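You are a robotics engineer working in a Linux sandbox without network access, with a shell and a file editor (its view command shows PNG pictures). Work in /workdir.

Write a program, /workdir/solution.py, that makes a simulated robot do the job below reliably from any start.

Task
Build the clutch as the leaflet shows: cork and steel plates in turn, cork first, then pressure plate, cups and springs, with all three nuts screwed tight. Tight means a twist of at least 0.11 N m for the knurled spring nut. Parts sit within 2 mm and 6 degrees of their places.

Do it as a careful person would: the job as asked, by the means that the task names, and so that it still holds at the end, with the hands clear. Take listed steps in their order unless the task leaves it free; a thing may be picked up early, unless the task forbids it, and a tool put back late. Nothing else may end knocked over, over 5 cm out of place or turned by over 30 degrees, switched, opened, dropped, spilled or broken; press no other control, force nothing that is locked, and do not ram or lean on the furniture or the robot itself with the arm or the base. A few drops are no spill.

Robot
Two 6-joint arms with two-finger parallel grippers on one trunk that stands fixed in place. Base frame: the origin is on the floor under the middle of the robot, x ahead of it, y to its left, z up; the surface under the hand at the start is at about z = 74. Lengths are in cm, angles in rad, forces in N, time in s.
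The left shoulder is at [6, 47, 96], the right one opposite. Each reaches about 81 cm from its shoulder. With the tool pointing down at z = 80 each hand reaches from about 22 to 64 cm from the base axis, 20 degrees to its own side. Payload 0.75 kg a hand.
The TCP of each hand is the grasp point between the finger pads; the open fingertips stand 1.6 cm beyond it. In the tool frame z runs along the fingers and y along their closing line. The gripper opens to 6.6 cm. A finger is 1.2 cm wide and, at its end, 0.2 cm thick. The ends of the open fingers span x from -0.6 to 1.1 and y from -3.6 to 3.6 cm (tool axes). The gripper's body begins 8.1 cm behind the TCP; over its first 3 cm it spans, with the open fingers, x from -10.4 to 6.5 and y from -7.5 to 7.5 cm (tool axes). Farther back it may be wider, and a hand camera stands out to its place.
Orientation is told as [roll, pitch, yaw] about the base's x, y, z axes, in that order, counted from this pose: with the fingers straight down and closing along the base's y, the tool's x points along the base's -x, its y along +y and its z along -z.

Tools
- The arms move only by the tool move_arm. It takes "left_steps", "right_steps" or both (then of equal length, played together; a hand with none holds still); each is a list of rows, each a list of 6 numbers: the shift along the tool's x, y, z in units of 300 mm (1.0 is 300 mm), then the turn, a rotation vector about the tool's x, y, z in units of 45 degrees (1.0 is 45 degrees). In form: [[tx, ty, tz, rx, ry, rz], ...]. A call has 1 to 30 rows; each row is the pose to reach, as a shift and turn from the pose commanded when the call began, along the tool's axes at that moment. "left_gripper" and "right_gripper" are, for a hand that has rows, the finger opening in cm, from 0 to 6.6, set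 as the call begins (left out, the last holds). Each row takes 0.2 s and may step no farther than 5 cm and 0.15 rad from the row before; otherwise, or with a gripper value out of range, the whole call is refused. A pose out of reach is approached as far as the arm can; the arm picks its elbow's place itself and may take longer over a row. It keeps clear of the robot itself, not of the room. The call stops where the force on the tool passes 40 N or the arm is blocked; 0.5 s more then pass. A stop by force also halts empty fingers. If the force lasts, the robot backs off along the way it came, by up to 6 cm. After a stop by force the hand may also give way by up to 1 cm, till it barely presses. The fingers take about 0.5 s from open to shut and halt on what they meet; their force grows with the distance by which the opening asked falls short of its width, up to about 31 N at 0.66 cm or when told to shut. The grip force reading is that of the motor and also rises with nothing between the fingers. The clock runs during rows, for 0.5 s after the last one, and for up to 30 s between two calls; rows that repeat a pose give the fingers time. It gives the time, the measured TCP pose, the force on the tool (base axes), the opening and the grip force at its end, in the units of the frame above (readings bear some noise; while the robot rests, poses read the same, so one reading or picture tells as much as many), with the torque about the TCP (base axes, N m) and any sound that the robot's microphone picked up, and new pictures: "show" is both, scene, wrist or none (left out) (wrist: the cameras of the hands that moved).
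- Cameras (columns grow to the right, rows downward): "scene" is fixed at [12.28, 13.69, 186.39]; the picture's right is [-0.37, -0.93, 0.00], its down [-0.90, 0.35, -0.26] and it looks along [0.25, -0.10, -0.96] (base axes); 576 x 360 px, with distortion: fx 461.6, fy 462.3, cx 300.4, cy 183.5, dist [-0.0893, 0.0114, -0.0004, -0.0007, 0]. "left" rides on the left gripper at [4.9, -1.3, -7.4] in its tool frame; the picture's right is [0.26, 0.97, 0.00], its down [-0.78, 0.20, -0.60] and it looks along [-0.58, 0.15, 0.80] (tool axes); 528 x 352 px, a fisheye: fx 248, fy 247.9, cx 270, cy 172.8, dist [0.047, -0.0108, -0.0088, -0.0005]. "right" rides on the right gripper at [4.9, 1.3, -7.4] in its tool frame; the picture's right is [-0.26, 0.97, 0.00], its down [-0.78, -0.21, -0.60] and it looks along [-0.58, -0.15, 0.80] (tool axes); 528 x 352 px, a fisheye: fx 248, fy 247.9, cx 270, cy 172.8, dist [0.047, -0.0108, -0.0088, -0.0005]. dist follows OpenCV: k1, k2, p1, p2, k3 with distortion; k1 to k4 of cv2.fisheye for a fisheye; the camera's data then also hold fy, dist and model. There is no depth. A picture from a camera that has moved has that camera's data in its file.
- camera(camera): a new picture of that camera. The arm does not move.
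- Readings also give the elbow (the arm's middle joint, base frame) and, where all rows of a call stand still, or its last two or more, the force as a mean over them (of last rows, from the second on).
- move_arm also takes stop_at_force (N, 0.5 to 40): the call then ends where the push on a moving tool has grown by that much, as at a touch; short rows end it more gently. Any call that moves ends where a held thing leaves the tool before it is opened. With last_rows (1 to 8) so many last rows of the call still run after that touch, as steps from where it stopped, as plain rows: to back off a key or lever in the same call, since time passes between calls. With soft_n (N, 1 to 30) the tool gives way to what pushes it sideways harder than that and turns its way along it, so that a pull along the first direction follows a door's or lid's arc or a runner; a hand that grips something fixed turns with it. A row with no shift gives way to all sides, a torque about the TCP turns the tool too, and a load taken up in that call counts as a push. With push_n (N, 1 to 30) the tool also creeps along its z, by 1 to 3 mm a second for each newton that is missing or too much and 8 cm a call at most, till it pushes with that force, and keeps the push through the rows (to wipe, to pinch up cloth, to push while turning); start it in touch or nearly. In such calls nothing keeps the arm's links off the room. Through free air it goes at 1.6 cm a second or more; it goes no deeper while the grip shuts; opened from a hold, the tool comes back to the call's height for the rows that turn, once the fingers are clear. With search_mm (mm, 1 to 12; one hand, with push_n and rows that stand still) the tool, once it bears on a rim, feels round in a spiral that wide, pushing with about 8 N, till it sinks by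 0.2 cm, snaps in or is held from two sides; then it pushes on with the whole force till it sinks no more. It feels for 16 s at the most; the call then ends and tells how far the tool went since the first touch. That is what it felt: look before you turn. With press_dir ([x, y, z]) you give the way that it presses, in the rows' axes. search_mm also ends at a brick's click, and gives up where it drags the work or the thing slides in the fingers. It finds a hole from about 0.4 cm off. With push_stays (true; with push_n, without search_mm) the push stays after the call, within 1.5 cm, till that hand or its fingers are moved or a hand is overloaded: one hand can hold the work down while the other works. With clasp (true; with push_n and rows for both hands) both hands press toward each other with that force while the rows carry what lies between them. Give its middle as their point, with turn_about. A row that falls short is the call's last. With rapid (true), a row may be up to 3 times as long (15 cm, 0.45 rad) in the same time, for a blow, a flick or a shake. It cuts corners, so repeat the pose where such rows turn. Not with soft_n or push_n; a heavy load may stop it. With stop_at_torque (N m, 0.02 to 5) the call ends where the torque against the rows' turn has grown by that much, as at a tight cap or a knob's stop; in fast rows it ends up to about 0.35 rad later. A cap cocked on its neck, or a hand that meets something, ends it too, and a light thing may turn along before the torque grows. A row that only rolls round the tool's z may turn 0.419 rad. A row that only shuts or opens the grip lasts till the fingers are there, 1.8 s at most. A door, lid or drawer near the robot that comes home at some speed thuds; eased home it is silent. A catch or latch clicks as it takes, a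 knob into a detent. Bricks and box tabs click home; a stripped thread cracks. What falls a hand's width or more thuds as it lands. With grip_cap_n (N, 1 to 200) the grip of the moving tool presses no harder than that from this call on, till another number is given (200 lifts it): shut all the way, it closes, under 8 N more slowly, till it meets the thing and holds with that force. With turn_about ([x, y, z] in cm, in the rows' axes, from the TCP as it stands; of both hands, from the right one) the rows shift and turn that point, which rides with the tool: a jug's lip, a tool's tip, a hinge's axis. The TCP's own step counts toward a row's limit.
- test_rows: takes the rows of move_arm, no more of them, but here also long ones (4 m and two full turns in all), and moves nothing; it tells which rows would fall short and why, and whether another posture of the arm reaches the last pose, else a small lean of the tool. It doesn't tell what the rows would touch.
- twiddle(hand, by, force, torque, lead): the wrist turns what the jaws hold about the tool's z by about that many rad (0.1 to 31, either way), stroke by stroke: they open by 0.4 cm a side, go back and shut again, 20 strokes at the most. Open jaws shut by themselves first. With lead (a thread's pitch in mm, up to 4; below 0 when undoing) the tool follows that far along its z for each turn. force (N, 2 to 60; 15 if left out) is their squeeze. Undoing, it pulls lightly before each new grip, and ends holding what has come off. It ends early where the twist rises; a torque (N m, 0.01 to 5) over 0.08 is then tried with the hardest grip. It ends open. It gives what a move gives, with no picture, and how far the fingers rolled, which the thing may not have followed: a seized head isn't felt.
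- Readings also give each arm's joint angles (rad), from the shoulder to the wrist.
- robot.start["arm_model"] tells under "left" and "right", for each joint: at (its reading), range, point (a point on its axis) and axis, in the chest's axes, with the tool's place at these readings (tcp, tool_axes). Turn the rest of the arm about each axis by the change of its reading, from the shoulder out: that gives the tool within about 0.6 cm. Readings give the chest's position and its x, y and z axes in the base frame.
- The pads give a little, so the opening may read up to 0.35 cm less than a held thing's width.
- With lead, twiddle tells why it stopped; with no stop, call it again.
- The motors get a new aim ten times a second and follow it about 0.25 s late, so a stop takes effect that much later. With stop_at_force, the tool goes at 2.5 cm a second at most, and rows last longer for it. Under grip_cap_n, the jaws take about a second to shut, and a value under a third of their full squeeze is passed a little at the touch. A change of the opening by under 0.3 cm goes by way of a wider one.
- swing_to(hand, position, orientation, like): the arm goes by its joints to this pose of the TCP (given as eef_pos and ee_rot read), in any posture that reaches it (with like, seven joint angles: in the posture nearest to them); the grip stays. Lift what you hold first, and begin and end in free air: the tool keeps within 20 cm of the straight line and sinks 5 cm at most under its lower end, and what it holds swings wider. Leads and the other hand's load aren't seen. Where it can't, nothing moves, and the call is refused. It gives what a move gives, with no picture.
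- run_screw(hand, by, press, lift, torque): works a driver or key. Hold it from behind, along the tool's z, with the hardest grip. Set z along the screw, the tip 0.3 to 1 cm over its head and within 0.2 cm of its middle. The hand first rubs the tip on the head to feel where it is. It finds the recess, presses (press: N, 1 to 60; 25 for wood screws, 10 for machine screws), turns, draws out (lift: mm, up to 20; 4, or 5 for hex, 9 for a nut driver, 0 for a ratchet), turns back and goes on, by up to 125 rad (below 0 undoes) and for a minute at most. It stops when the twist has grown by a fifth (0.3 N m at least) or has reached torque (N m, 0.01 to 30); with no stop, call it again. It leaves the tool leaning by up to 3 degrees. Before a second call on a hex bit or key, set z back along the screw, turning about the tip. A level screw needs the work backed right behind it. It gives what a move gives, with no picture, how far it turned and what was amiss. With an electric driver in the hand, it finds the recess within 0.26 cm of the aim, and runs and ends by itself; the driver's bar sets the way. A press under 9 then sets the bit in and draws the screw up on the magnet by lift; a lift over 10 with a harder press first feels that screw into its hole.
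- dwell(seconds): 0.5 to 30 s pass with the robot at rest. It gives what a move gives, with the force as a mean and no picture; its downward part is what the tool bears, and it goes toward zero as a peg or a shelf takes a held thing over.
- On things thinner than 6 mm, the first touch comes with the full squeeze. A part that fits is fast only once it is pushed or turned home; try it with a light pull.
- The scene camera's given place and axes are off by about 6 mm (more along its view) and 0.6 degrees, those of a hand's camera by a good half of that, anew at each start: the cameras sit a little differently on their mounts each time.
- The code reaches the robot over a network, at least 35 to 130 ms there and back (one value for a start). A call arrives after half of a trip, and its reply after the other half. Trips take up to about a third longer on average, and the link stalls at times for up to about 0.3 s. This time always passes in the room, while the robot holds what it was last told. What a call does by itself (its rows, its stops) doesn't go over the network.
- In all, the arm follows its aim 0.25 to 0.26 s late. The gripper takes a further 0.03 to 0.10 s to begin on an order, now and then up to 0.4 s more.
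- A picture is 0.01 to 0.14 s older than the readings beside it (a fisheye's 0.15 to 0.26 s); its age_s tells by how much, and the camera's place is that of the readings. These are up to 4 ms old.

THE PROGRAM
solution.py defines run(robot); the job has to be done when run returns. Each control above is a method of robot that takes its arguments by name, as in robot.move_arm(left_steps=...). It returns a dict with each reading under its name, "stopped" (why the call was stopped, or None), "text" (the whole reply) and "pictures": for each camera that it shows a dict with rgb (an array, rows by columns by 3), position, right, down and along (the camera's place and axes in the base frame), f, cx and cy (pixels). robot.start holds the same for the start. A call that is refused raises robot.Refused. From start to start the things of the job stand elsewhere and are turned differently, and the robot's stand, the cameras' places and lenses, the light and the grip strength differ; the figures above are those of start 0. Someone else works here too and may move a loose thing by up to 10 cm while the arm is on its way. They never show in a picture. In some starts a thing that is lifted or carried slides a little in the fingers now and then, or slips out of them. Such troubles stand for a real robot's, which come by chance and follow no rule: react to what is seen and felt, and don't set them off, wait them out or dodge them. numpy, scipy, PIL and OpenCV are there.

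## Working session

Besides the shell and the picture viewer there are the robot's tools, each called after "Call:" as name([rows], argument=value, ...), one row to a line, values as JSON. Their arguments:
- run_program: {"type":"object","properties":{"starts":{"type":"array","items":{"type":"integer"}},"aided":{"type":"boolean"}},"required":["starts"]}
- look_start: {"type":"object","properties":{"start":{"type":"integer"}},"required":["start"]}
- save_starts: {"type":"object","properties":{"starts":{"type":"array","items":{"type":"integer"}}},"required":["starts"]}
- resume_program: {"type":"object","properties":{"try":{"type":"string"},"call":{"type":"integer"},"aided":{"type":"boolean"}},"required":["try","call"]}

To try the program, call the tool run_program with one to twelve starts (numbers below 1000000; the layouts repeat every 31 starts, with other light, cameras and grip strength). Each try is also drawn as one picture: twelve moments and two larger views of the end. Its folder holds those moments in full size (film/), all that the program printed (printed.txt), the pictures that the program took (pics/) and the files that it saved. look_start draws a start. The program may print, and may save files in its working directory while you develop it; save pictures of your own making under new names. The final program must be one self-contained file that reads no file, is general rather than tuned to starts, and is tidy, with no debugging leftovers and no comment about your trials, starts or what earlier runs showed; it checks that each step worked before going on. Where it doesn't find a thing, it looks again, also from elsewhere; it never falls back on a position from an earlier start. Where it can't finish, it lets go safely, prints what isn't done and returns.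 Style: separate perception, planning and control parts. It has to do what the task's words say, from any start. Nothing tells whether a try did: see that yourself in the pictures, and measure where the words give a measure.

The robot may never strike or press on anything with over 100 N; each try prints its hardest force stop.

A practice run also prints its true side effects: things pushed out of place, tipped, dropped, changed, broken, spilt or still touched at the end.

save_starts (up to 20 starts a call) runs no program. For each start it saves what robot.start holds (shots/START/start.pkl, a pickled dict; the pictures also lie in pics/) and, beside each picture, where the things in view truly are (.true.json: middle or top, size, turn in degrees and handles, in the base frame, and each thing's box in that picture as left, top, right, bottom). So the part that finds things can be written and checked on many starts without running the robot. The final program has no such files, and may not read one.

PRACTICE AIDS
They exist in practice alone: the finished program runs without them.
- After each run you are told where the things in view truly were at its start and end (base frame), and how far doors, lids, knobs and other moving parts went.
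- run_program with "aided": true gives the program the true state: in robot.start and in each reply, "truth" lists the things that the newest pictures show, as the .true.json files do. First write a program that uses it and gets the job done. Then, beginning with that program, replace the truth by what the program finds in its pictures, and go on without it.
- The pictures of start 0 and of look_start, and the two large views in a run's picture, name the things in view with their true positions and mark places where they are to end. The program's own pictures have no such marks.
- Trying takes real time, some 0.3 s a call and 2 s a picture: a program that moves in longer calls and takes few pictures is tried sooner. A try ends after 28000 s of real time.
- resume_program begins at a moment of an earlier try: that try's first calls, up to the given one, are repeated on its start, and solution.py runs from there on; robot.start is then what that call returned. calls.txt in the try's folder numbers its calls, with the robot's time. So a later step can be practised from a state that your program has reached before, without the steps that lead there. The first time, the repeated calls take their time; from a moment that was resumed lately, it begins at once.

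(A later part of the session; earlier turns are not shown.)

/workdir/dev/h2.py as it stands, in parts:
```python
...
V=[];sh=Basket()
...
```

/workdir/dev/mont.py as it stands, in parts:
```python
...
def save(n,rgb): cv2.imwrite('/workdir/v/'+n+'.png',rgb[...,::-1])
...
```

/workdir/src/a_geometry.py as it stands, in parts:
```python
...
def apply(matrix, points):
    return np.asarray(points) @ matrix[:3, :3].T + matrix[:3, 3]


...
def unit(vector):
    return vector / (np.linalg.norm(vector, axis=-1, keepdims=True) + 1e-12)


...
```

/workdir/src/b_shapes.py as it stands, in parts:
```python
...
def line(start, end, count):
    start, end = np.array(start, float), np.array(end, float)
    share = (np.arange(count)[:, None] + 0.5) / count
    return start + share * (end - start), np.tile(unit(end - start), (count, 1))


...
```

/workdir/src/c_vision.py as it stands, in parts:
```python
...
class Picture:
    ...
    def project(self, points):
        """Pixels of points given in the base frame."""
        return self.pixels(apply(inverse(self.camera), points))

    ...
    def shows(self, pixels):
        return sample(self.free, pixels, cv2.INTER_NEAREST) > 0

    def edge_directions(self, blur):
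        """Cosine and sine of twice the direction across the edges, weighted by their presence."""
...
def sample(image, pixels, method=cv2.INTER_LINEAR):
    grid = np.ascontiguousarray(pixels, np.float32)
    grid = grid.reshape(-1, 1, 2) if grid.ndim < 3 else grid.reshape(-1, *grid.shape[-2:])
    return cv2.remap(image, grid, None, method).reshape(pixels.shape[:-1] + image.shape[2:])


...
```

View /workdir/v/a.png

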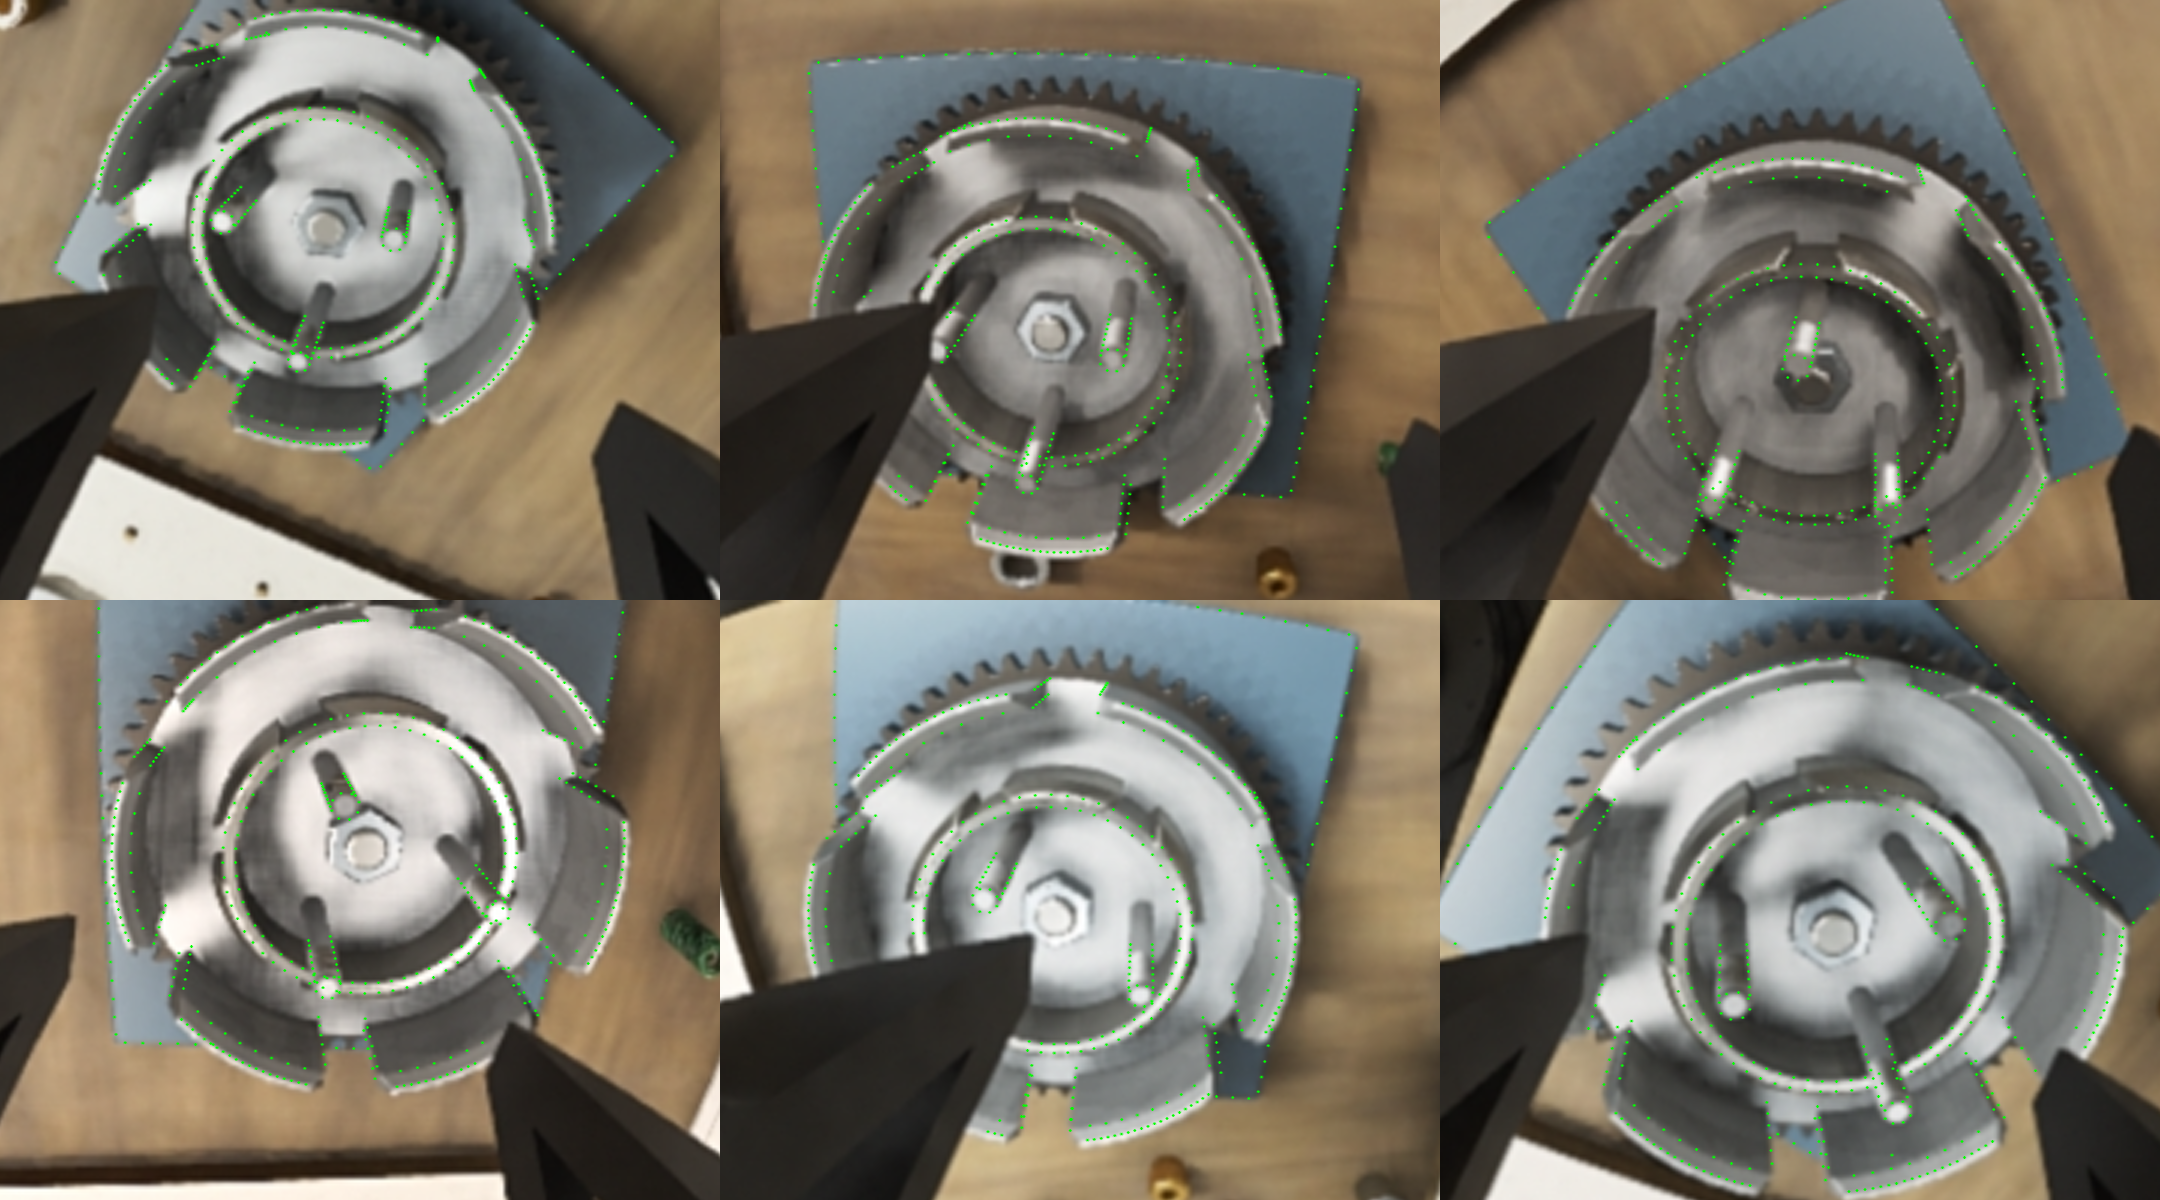

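```bash
cd /workdir/dev; cat >> h2.py <<'E'
def prof(V,rs,zs,angs):
    R,Z,A=np.meshgrid(rs,zs,angs,indexing='xy');P=np.stack([R*np.cos(A),R*np.sin(A),Z],-1).astype(np.float32);D=np.stack([-np.sin(A),np.cos(A),0*A],-1).astype(np.float32)
    S=0;N=0
    for pic,sh,g,T in V:
        u=pic.project(apply(T,P));al=unit(pic.project(apply(T,P+.02*D))-u);f=sample(pic.edge_directions(.3),u)
        m=f[...,0]*(al[...,1]**2-al[...,0]**2)-f[...,1]*2*al[...,0]*al[...,1]
        nx,ny=al[...,1:],-al[...,:1];g=np.linalg.norm(sample(pic.slope_x,u)*nx+sample(pic.slope_y,u)*ny,axis=-1)
        ok=pic.shows(u);S=S+(np.minimum(g,40)*np.maximum(m,0)*ok).sum(-1);N=N+ok.sum(-1)
    return S/N
rs=np.arange(2.6,6.6,.025);zs=np.arange(7.6,2.4,-.05)
a=prof(V[::2],rs,zs,np.radians([k*60+d for k in range(6) for d in (14,20,40,46)]))
im=cv2.applyColorMap(np.clip(a/a.max()*255,0,255).astype(np.uint8),cv2.COLORMAP_TURBO)[...,::-1]
im=cv2.resize(im,None,fx=6,fy=8,interpolation=cv2.INTER_CUBIC)
for r in np.arange(2.75,6.6,.25): x=int((r-2.6)/.025*6+3);cv2.line(im,(x,0),(x,2000),(255,255,255),1);cv2.putText(im,'%.2f'%r,(x,12),0,.4,(255,255,255))
for z in np.arange(2.5,7.6,.5): y=int((7.6-z)/.05*8+4);cv2.line(im,(0,y),(2000,y),(255,255,255),1);cv2.putText(im,'%.1f'%z,(0,y),0,.4,(255,255,255))
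save('b',im)
E
python3 h2.py >/dev/null
```

```text
(no output)
```

View /workdir/v/b.png

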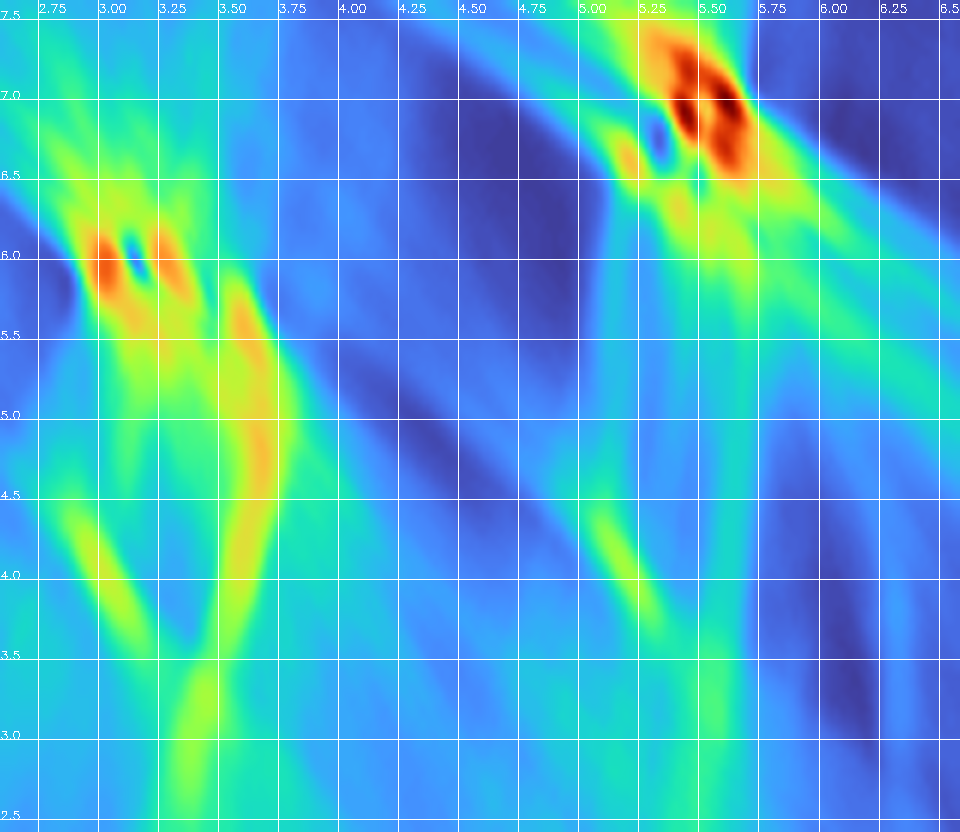

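```bash
cd /workdir; ls; wc -l src/*.py dev/*.py; ls runs
```

```text
dev
pics
runs
shots
solution.py
src
start0
v
  161 src/a_geometry.py
  225 src/b_shapes.py
  169 src/c_vision.py
   76 dev/base.py
   17 dev/f1.py
   20 dev/g1.py
   34 dev/g2.py
   21 dev/g3.py
   33 dev/g4.py
   16 dev/g5.py
   31 dev/g6.py
   19 dev/g7.py
   20 dev/h1.py
   35 dev/h2.py
   18 dev/kin.py
   38 dev/lib.py
   11 dev/mont.py
   11 dev/tr.py
  955 total
002_start1
004_start0
005_start11
005_start2
005_start22
005_start6
006_start2
006_start6
```

```bash
cd /workdir; cat src/a_geometry.py src/b_shapes.py src/c_vision.py
```

```text
import itertools
from collections import namedtuple

import cv2
import numpy as np
from scipy.spatial.transform import Rotation

cv2.setNumThreads(1)

TABLE = 74.0
UP = np.array([0.0, 0.0, 1.0])
DOWNWARD = np.diag([-1.0, 1.0, -1.0])
DEG = np.pi / 180


class Setback(Exception):
    """A step did not work out."""


# --------------------------------------------------------------------------
# Geometry: poses are 4 x 4 matrices, lengths are in cm
# --------------------------------------------------------------------------

def turn(vector):
    return cv2.Rodrigues(np.asarray(vector, float))[0]


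def turn_vector(rotation):
    return Rotation.from_matrix(rotation).as_rotvec()


def rot_y(angle):
    c, s = np.cos(angle), np.sin(angle)
    return np.array([[c, 0, s], [0, 1, 0], [-s, 0, c]])


def rot_z(angle):
    c, s = np.cos(angle), np.sin(angle)
    return np.array([[c, -s, 0], [s, c, 0], [0, 0, 1]])


def pose(rotation=None, place=(0, 0, 0)):
    matrix = np.eye(4)
    if rotation is not None:
        matrix[:3, :3] = rotation
    matrix[:3, 3] = place
    return matrix


def flat_pose(x, y, z, yaw=0.0):
    return pose(rot_z(yaw), (x, y, z))


def inverse(matrix):
    return pose(matrix[:3, :3].T, -matrix[:3, :3].T @ matrix[:3, 3])


def apply(matrix, points):
    return np.asarray(points) @ matrix[:3, :3].T + matrix[:3, 3]


def step_pose(step):
    """The pose of a shift and a rotation vector."""
    return pose(turn(step[3:]), step[:3])


def step_between(start, end):
    """Shift and rotation vector from one pose to another, in the first one's axes."""
    change = inverse(start) @ end
    return np.r_[change[:3, 3], turn_vector(change[:3, :3])]


def shifted(matrix, shift):
    return pose(matrix[:3, :3], matrix[:3, 3] + shift)


def raised(matrix, height):
    return shifted(matrix, height * UP)


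def yaw_of(matrix):
    return np.arctan2(matrix[1, 0] - matrix[0, 1], matrix[0, 0] + matrix[1, 1])


def lean_of(matrix):
    """Angle between a pose's z axis and the vertical."""
    return np.arccos(np.clip(matrix[2, 2], -1, 1))


def wrap(angle, period=2 * np.pi):
    return (angle + period / 2) % period - period / 2


def unit(vector):
    return vector / (np.linalg.norm(vector, axis=-1, keepdims=True) + 1e-12)


def apart(a, b):
    """Horizontal distance between two poses."""
    return np.hypot(*(a[:2, 3] - b[:2, 3]))


def heading(angle):
    return np.array([np.cos(angle), np.sin(angle), 0.0])


def box_distance(points, low, high):
    """Signed distance from points to an axis-aligned box."""
    excess = np.maximum(np.asarray(low) - points, points - np.asarray(high))
    return np.linalg.norm(np.maximum(excess, 0), axis=-1) + np.minimum(excess.max(-1), 0)


def cylinder_distance(points, radius, low, high):
    """Signed distance from points to a cylinder about the z axis."""
    across = np.hypot(points[..., 0], points[..., 1]) - radius
    along = np.maximum(low - points[..., 2], points[..., 2] - high)
    outside = np.hypot(np.maximum(across, 0), np.maximum(along, 0))
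    return outside + np.minimum(np.maximum(across, along), 0)


class Linkage:
    """Kinematics of one arm.

    Its joints are heading, shoulder (from upright), elbow (from straight),
    forearm roll, wrist pitch and wrist roll.
    """

    def __init__(self, model, chest):
        points = np.array(model["point"])
        self.shoulder = points[1] + chest
        self.upper = np.linalg.norm(points[3] - points[1])
        self.fore = np.linalg.norm(points[5] - points[3])
        self.hand = np.linalg.norm(model["tcp"] - points[5])

    def forward(self, q):
        upper = rot_z(q[0]) @ rot_y(q[1])
        fore = upper @ rot_y(q[2])
        hand = fore @ rot_z(q[3]) @ rot_y(q[4]) @ rot_z(q[5])
        reach = self.upper * upper[:, 2] + self.fore * fore[:, 2] + self.hand * hand[:, 2]
        return pose(hand, self.shoulder + reach)

    def joints(self, tool):
        wrist = tool[:3, 3] - self.hand * tool[:3, 2] - self.shoulder
        cosine = (wrist @ wrist - self.upper ** 2 - self.fore ** 2) / (2 * self.upper * self.fore)
        elbow = np.arccos(np.clip(cosine, -1, 1))
        shoulder = np.arctan2(np.hypot(wrist[0], wrist[1]), wrist[2]) - np.arctan2(
            self.fore * np.sin(elbow), self.upper + self.fore * np.cos(elbow))
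        bearing = np.arctan2(wrist[1], wrist[0])
        hand = (rot_z(bearing) @ rot_y(shoulder + elbow)).T @ tool[:3, :3]
        return np.array([bearing, shoulder, elbow, np.arctan2(hand[1, 2], hand[0, 2]),
                         np.arccos(np.clip(hand[2, 2], -1, 1)),
                         np.arctan2(hand[2, 1], -hand[2, 0])])

    def levers(self, q):
        """How far the hand lies out from the shoulder, the elbow and the wrist, in arm lengths."""
        hand = 0.4 * self.hand * (np.sin(q[1] + q[2]) * np.cos(q[4])
                                  + np.cos(q[1] + q[2]) * np.sin(q[4]) * np.cos(q[3]))
        fore = hand + self.fore * np.sin(q[1] + q[2])
        return np.array([fore + self.upper * np.sin(q[1]), fore, hand]) / (self.upper + self.fore)


# --------------------------------------------------------------------------
# Perception: the shapes of things, as the edges that an eye sees of them
#
# edges(eye) gives points, tangents and whether each is in sight, all in the
# thing's own frame.
# --------------------------------------------------------------------------

def arc(radius, height, count, start=0.0, end=2 * np.pi, centre=(0, 0)):
    angle = start + (np.arange(count) + 0.5) / count * (end - start)
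    cos, sin, zero = np.cos(angle), np.sin(angle), np.zeros(count)
    return (np.c_[centre[0] + radius * cos, centre[1] + radius * sin, zero + height],
            np.c_[-sin, cos, zero])


def line(start, end, count):
    start, end = np.array(start, float), np.array(end, float)
    share = (np.arange(count)[:, None] + 0.5) / count
    return start + share * (end - start), np.tile(unit(end - start), (count, 1))


def joined(pieces):
    return tuple(np.concatenate(column) for column in zip(*pieces))


def repeated(pieces, count, first=0.0):
    """Edges copied evenly round the z axis."""
    points, tangents = joined(pieces)
    turns = [rot_z(first + 2 * np.pi * k / count).T for k in range(count)]
    return joined([(points @ r, tangents @ r) for r in turns])


def rectangle(low, high, height, count):
    corners = [(low[0], low[1]), (high[0], low[1]), (high[0], high[1]), (low[0], high[1])]
    return joined([line((*corners[k - 1], height), (*corners[k], height), count) for k in range(4)])


def flanks(eye, radius, low, high, count, centre=(0, 0)):
    """The two outline edges of an upright cylinder."""
    offset = eye[:2] - np.asarray(centre)
    spread = np.arccos(min(radius / (np.hypot(*offset) + 1e-9), 1.0))
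    bearing = np.arctan2(offset[1], offset[0])
    feet = [centre + radius * heading(bearing + side * spread)[:2] for side in (-1, 1)]
    return joined([line((*foot, low), (*foot, high), count) for foot in feet])


def sight_at(points, eye, height):
    """Where the lines of sight from points to the eye pass a height."""
    share = (height - points[:, 2]) / (eye[2] - points[:, 2])
    return points + share[:, None] * (eye - points)


def everything(edges):
    return (*edges, np.ones(len(edges[0]), bool))


class Fingertips:
    """The outlines of the two fingertips, in the tool's frame."""

    far, near, end, thick = -0.15, 0.8, 1.6, 0.27
    far_slope, near_slope, toe_in, back_slope = 0.36, 0.207, 0.1, 0.415

    def __init__(self, gap):
        self.gap = gap

    def corners(self, side, rise):
        """Far and near corners of the pad, then of the back, at a height over the tip."""
        pad = self.gap / 2 + self.toe_in * rise
        back = self.gap / 2 + min(self.thick + self.back_slope * rise, 2.5)
        return np.array([(x, side * y, self.end - rise) for y in (pad, back) for x in (
            self.far - self.far_slope * rise, self.near + self.near_slope * rise)])

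    def edges(self, eye):
        pieces = []
        for side in (-1, 1):
            tip, upper = self.corners(side, 0), self.corners(side, 2.5)
            pieces += [line(tip[0], tip[1], 10), line(tip[0], upper[0], 14), line(tip[3], upper[3], 14)]
        return everything(joined(pieces))

    def hulls(self):
        """Convex pieces that enclose the fingers."""
        for side in (-1, 1):
            yield np.r_[self.corners(side, 0), self.corners(side, 5.4)]
            yield np.r_[self.corners(side, 4), self.corners(side, 8.5)]
            yield np.array([(x, side * (self.gap / 2 + y), z) for y in (0.4, 2.45) for x, z in (
                (1.8, -3.8), (2.65, -4.6), (2.95, -5.2), (2.9, -5.9), (2.2, -7.5), (0, -7.5))])


class Tray:
    """A white board with four pairs of rails; its frame lies on the table amid the rails."""

    half_depth, inner, outer, top = 13.55, 19.65, 13.45, 1.4
    rail_top, rail_half_length, rail_half_width, rail_spacing = 2.3, 5.5, 0.3, 2.2
    slot_x, slot_y = 6.8, 6.9

    def __init__(self, side):
        self.side = side

    def bounds(self):
        ends = sorted((self.side * self.outer, -self.side * self.inner))
        return np.array([-self.half_depth, ends[0]]), np.array([self.half_depth, ends[1]])

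    def slots(self):
        return np.array([(x * self.slot_x, y * self.slot_y) for x in (-1, 1) for y in (-1, 1)])

    def rails(self):
        return np.array([slot + (0, side * self.rail_spacing) for slot in self.slots() for side in (-1, 1)])

    def pegs(self):
        places = np.linspace(-10.4, 10.4, 5) if self.side > 0 else np.linspace(-7.8, 7.8, 4)
        return np.array([(x, -16.8 * self.side) for x in places])

    def edges(self, eye):
        pieces = [rectangle(*self.bounds(), self.top, 50)]
        for x, y in self.rails():
            for side in (-1, 1):
                edge = y + side * self.rail_half_width
                pieces.append(line((x - 2.4, edge, self.rail_top), (x + 2.4, edge, self.rail_top), 5))
        return everything(joined(pieces))


class CorkPlate:
    """A ring with six outer tabs and eighteen cork pads; its frame lies on its top."""

    name, symmetry = "cork plate", 6
    inner, outer, thick = 3.75, 5.08, 0.35
    tab_end, tab_half_width = 5.55, 0.57
    pad_inner, pad_outer, pad_half_angle = 3.82, 5.06, 8 * DEG

    def edges(self, eye):
        half, inside, outside = self.pad_half_angle, self.pad_inner, self.pad_outer
        pad = [arc(outside, 0, 4, -half, half), arc(inside, 0, 3, -half, half)]
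        pad += [line((inside + 0.1) * heading(a), (outside - 0.1) * heading(a), 3) for a in (-half, half)]
        width, level = self.tab_half_width, -0.08
        tab = [arc(self.tab_end, level, 5, -0.08, 0.08)]
        tab += [line((outside + 0.1, y, level), (self.tab_end - 0.1, y, level), 2) for y in (-width, width)]
        return everything(joined([repeated(pad, 18), repeated(tab, 6)]))


class SteelPlate:
    """A ring with six inner teeth; its frame lies on its top."""

    name, symmetry = "steel plate", 6
    inner, outer, thick = 3.68, 4.95, 0.2
    tooth_end, tooth_half_width = 3.38, 0.42

    def edges(self, eye):
        width = self.tooth_half_width
        sector = [arc(self.inner, 0, 14, 0.16, np.pi / 3 - 0.16), arc(self.tooth_end, 0, 5, -0.09, 0.09),
                  arc(self.outer, 0, 22, 0, np.pi / 3)]
        sector += [line((self.tooth_end + 0.05, y, 0), (self.inner - 0.08, y, 0), 3) for y in (-width, width)]
        return everything(repeated(sector, 6))


class PressurePlate:
    """A red disc with three holes and a knob; its frame lies on the disc's top."""

    name, symmetry = "pressure plate", 3
    outer, thick = 5.1, 0.4
    hole, hole_circle, knob, knob_top = 0.83, 2.05, 0.6, 1.2

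    def edges(self, eye):
        holes = repeated([arc(self.hole, 0, 24, centre=(self.hole_circle, 0))], 3)
        points, tangents = joined([arc(self.outer, 0, 90), holes])
        rim = np.arange(len(points)) < 90
        outward = np.c_[tangents[:, 1], -tangents[:, 0]] * np.where(rim, 1, -1)[:, None]
        side_shows = np.sum(outward * (eye - points)[:, :2], axis=1) > 0
        points[side_shows, 2] = -self.thick
        seen = np.ones(len(points), bool)
        for height in (0.4, 0.8, self.knob_top):
            seen &= np.hypot(*sight_at(points, eye, height)[:, :2].T) > self.knob + 0.1
        return points, tangents, seen


class Basket:
    """The slotted basket with hub and studs on its blue base; its frame lies on the table."""

    name = "clutch basket"
    base_x, base_y, base_top = 7.6, 6.8, 1.5
    gear, floor = 6.4, 3.5
    wall_inner, wall_outer, wall_top, wall_shoulder = 5.17, 5.55, 6.5, 6.0
    slot_half_width, slot_mouth = 0.68, 0.95
    hub_inner, hub_outer, hub_top, hub_floor, hub_ribs = 3.0, 3.28, 5.9, 3.8, 3.6
    stud, stud_circle, stud_top, first_stud = 0.25, 2.05, 8.6, np.pi / 2

    def studs(self):
        return np.array([self.stud_circle * heading(self.first_stud + k * 2 * np.pi / 3)[:2] for k in range(3)])

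    def stud_edges(self, eye, lowest):
        pieces = []
        for centre in self.studs():
            pieces += [flanks(eye, self.stud, lowest, self.stud_top - 0.2, 8, centre),
                       arc(self.stud, self.stud_top, 8, centre=centre)]
        return joined(pieces)

    def wall_edges(self):
        mouth, half = self.slot_mouth / self.wall_outer + 0.02, self.slot_half_width
        sector = [arc(self.wall_outer, self.wall_top, 20, mouth, np.pi / 3 - mouth),
                  arc(self.wall_inner, self.wall_shoulder, 8, mouth, np.pi / 3 - mouth)]
        for radius, y in itertools.product((self.wall_inner, self.wall_outer), (-half, half)):
            x = np.sqrt(radius ** 2 - y ** 2)
            sector.append(line((x, y, self.floor + 0.1), (x, y, self.wall_shoulder - 0.1), 6))
        return repeated(sector, 6)

    def solid(self, points):
        radius, height = np.hypot(points[..., 0], points[..., 1]), points[..., 2]
        across = np.abs(radius * np.sin(wrap(np.arctan2(points[..., 1], points[..., 0]), np.pi / 3)))
        top = np.interp(radius, (self.wall_inner, self.wall_outer - 0.1), (self.wall_shoulder, self.wall_top))
        wall = ((radius > self.wall_inner + 0.02) & (radius < self.wall_outer - 0.02)
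                & (height < top - 0.02) & (across > self.slot_half_width + 0.02))
        hub = (radius > self.hub_inner + 0.02) & (radius < self.hub_outer - 0.02) & (height < self.hub_top - 0.02)
        return wall | hub | ((radius < self.gear) & (height < self.floor - 0.1))

    def in_sight(self, points, eye):
        sight = (eye - points) / np.maximum(eye[2] - points[:, 2:], 1.0)
        rises = np.linspace(0.2, 2.25, 22) ** 2
        return ~self.solid(points[:, None] + rises[None, :, None] * sight[:, None]).any(axis=1)

    def edges(self, eye):
        points, tangents = joined([
            rectangle((-self.base_x, -self.base_y), (self.base_x, self.base_y), self.base_top, 24),
            self.wall_edges(), self.stud_edges(eye, 6.0),
            arc(self.hub_inner, self.hub_top, 60), arc(self.hub_outer, self.hub_top, 60)])
        return points, tangents, self.in_sight(points, eye)


# --------------------------------------------------------------------------
# Perception: pictures, and fitting shapes to them
# --------------------------------------------------------------------------

Fit = namedtuple("Fit", "pose information support count")


class Picture:
    """One picture of a hand's fisheye camera, taken from the pose `camera`."""

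    def __init__(self, data, camera):
        self.camera = camera
        self.focal = np.array([data["f"], data["fy"]])
        self.centre = np.array([data["cx"], data["cy"]])
        self.lens = np.array(data["dist"])
        self.colour = cv2.GaussianBlur(data["rgb"].astype(np.float32), (0, 0), 0.5)
        self.slope_x = cv2.Scharr(self.colour, -1, 1, 0, scale=1 / 32)
        self.slope_y = cv2.Scharr(self.colour, -1, 0, 1, scale=1 / 32)
        lit = (data["rgb"].max(axis=2) > 12).astype(np.uint8)
        rim = cv2.convexHull(cv2.findNonZero(cv2.erode(lit, np.ones((3, 3), np.uint8))))
        self.free = cv2.fillConvexPoly(np.zeros_like(lit), rim, 1)
        self.free = cv2.erode(self.free, np.ones((5, 5), np.uint8), borderValue=0)
        grain = np.linalg.norm(self.slope_x, axis=2)[self.free > 0]
        self.faint = max(3.0, 3.0 * np.percentile(grain, 40))
        self.directions = {}

    def distorted(self, angle):
        square, k = angle * angle, self.lens
        return 1 + square * (k[0] + square * (k[1] + square * (k[2] + square * k[3])))

    def pixels(self, points):
        """Pixels of points given in the camera's frame."""
        radius = np.hypot(points[..., 0], points[..., 1]) + 1e-9
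        angle = np.minimum(np.arctan2(radius, points[..., 2]), 1.35)
        return points[..., :2] * (angle * self.distorted(angle) / radius)[..., None] * self.focal + self.centre

    def project(self, points):
        """Pixels of points given in the base frame."""
        return self.pixels(apply(inverse(self.camera), points))

    def rays(self, pixels):
        """Directions of pixels in the base frame."""
        flat = (np.asarray(pixels, float) - self.centre) / self.focal
        radius = np.linalg.norm(flat, axis=-1) + 1e-9
        angle = radius
        for _ in range(6):
            angle = radius / self.distorted(np.minimum(angle, 1.35))
        rays = np.concatenate([flat * (np.sin(angle) / radius)[..., None], np.cos(angle)[..., None]], -1)
        return rays @ self.camera[:3, :3].T

    def on_level(self, pixels, height):
        """Where pixels lie if they show something at this height."""
        rays = self.rays(pixels)
        length = (height - self.camera[2, 3]) / np.minimum(rays[..., 2], -1e-3)
        return self.camera[:3, 3] + rays * length[..., None]

    def eye_in(self, frame):
        return apply(inverse(frame), self.camera[:3, 3])

    def hide(self, hull, margin=3):
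        """Leaves out what a convex body, given by its corners in the base frame, covers."""
        share = np.linspace(0, 1, 4)[:, None, None, None]
        points = hull[None, :, None] * share + hull[None, None, :] * (1 - share)
        outline = cv2.convexHull(np.round(self.project(points.reshape(-1, 3))).astype(np.int32))
        cv2.fillConvexPoly(self.free, outline, 0)
        cv2.polylines(self.free, [outline], True, 0, 2 * margin)

    def shows(self, pixels):
        return sample(self.free, pixels, cv2.INTER_NEAREST) > 0

    def edge_directions(self, blur):
        """Cosine and sine of twice the direction across the edges, weighted by their presence."""
        if blur not in self.directions:
            xx, yy = np.sum(self.slope_x ** 2, axis=2), np.sum(self.slope_y ** 2, axis=2)
            xy = np.sum(self.slope_x * self.slope_y, axis=2)
            weight = self.free / (xx + yy + np.float32(2 * self.faint ** 2))
            field = np.dstack([(xx - yy) * weight, 2 * xy * weight])
            self.directions[blur] = cv2.GaussianBlur(field, (0, 0), blur)
        return self.directions[blur]


def sample(image, pixels, method=cv2.INTER_LINEAR):
    grid = np.ascontiguousarray(pixels, np.float32)
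    grid = grid.reshape(-1, 1, 2) if grid.ndim < 3 else grid.reshape(-1, *grid.shape[-2:])
    return cv2.remap(image, grid, None, method).reshape(pixels.shape[:-1] + image.shape[2:])


def edge_scores(picture, shape, poses, blur=1.5):
    """How well a shape's edges match the picture at each of some poses close to each other."""
    poses = np.asarray(poses)
    points, tangents, seen = shape.edges(picture.eye_in(poses[len(poses) // 2]))
    keep = np.flatnonzero(seen)[::1 + seen.sum() // 260]
    local = (inverse(picture.camera) @ poses).astype(np.float32)
    turns = local[:, :3, :3].transpose(0, 2, 1)
    places = points[keep].astype(np.float32) @ turns + local[:, None, :3, 3]
    pixels = picture.pixels(places)
    along = unit(picture.pixels(places + 0.02 * tangents[keep].astype(np.float32) @ turns) - pixels)
    field = sample(picture.edge_directions(blur), pixels)
    match = field[..., 0] * (along[..., 1] ** 2 - along[..., 0] ** 2) - field[..., 1] * 2 * along[..., 0] * along[..., 1]
    return match.sum(axis=1) / (picture.shows(pixels).sum(axis=1) + 0.15 * len(keep))


def slid(start, reach, spacing, yaws=(0.0,)):
    """Poses on a level grid round a pose, each turned about its own z by the yaws."""
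    count = int(round(reach / spacing))
    shifts = np.arange(-count, count + 1) * spacing
    turned = np.array([start @ pose(rot_z(yaw)) for yaw in yaws])
    poses = np.tile(turned, (len(shifts), len(shifts), 1, 1, 1))
    poses[..., 0, 3] += shifts[:, None, None]
    poses[..., 1, 3] += shifts[None, :, None]
    return poses.reshape(-1, 4, 4)


def edge_offsets(picture, place, points, tangents, spread):
    """Looks across each model edge for the picture's edges.

    Gives the offsets in pixels, their weights, how the offsets answer a step of the
    shape, and how well each point is borne out where it stands.
    """
    local = inverse(picture.camera) @ place
    places = apply(local, points)
    pixels = picture.pixels(places)
    motion = np.stack([(picture.pixels(places + 1e-3 * local[:3, k]) - pixels) / 1e-3 for k in range(3)], -1)
    along = unit(np.einsum("nij,nj->ni", motion, tangents))
    across = np.c_[along[:, 1], -along[:, 0]]
    pull = np.einsum("ni,nij->nj", across, motion)
    reach = 2.5 * spread + 1.5
    offsets = np.linspace(-reach, reach, 2 * int(min(reach / 0.5, max(12, reach))) + 1)
    probes = pixels[:, None] + offsets[None, :, None] * across[:, None]
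    slope_x, slope_y = sample(picture.slope_x, probes), sample(picture.slope_y, probes)
    normal = np.linalg.norm(slope_x * across[:, :1, None] + slope_y * across[:, 1:, None], axis=2)
    skew = np.linalg.norm(slope_x * along[:, :1, None] + slope_y * along[:, 1:, None], axis=2)
    before, here, after = normal[:, :-2], normal[:, 1:-1], normal[:, 2:]
    peak = (here > before) & (here >= after) & picture.shows(probes)[:, 1:-1]
    nudge = np.clip(0.5 * (after - before) / np.maximum(2 * here - before - after, 1e-6), -0.5, 0.5)
    found = offsets[1:-1] + nudge * (offsets[1] - offsets[0])
    strength = peak * np.maximum(here ** 2 - 3 * skew[:, 1:-1] ** 2, 0)
    strength /= strength + picture.faint ** 2 + 0.1 * strength.max(axis=1, keepdims=True)
    chance = strength * np.exp(-0.5 * (found / spread) ** 2)
    total = chance.sum(axis=1) + 1e-9
    mean = (chance * found).sum(axis=1) / total
    variance = (chance * found ** 2).sum(axis=1) / total - mean ** 2
    weight = total / (total + 0.25) / (variance + 0.15 + 0.1 * spread ** 2)
    borne = (strength * np.exp(-0.5 * (found / 0.7) ** 2)).max(axis=1)
    return mean, weight, np.c_[pull, np.cross(points, pull)], borne


def doubt(shift, rise, lean, spin):
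    """Information matrix of a guessed pose from its spreads in cm and degrees."""
    return np.diag(1 / np.array([shift, shift, rise, lean * DEG, lean * DEG, spin * DEG]) ** 2)


def fit_shape(picture, shape, guess, prior, spreads=(2.5, 2, 1.5, 1, 0.8, 0.7), start=None):
    """Draws a shape onto the picture's edges; `prior` tells how far the guess is trusted."""
    place = guess if start is None else start
    for spread in spreads:
        points, tangents, seen = shape.edges(picture.eye_in(place))
        seen = seen & picture.shows(picture.project(apply(place, points)))
        if seen.sum() < 8:
            return Fit(guess, np.zeros((6, 6)), 0.0, 0)
        for _ in range(2):
            offset, weight, answer, borne = edge_offsets(picture, place, points[seen], tangents[seen], spread)
            weighted = 0.15 * answer.T * weight
            information = weighted @ answer
            step = np.linalg.solve(information + prior, weighted @ offset + prior @ step_between(place, guess))
            place = place @ step_pose(step)
    return Fit(place, information, borne.mean(), int(seen.sum()))
```

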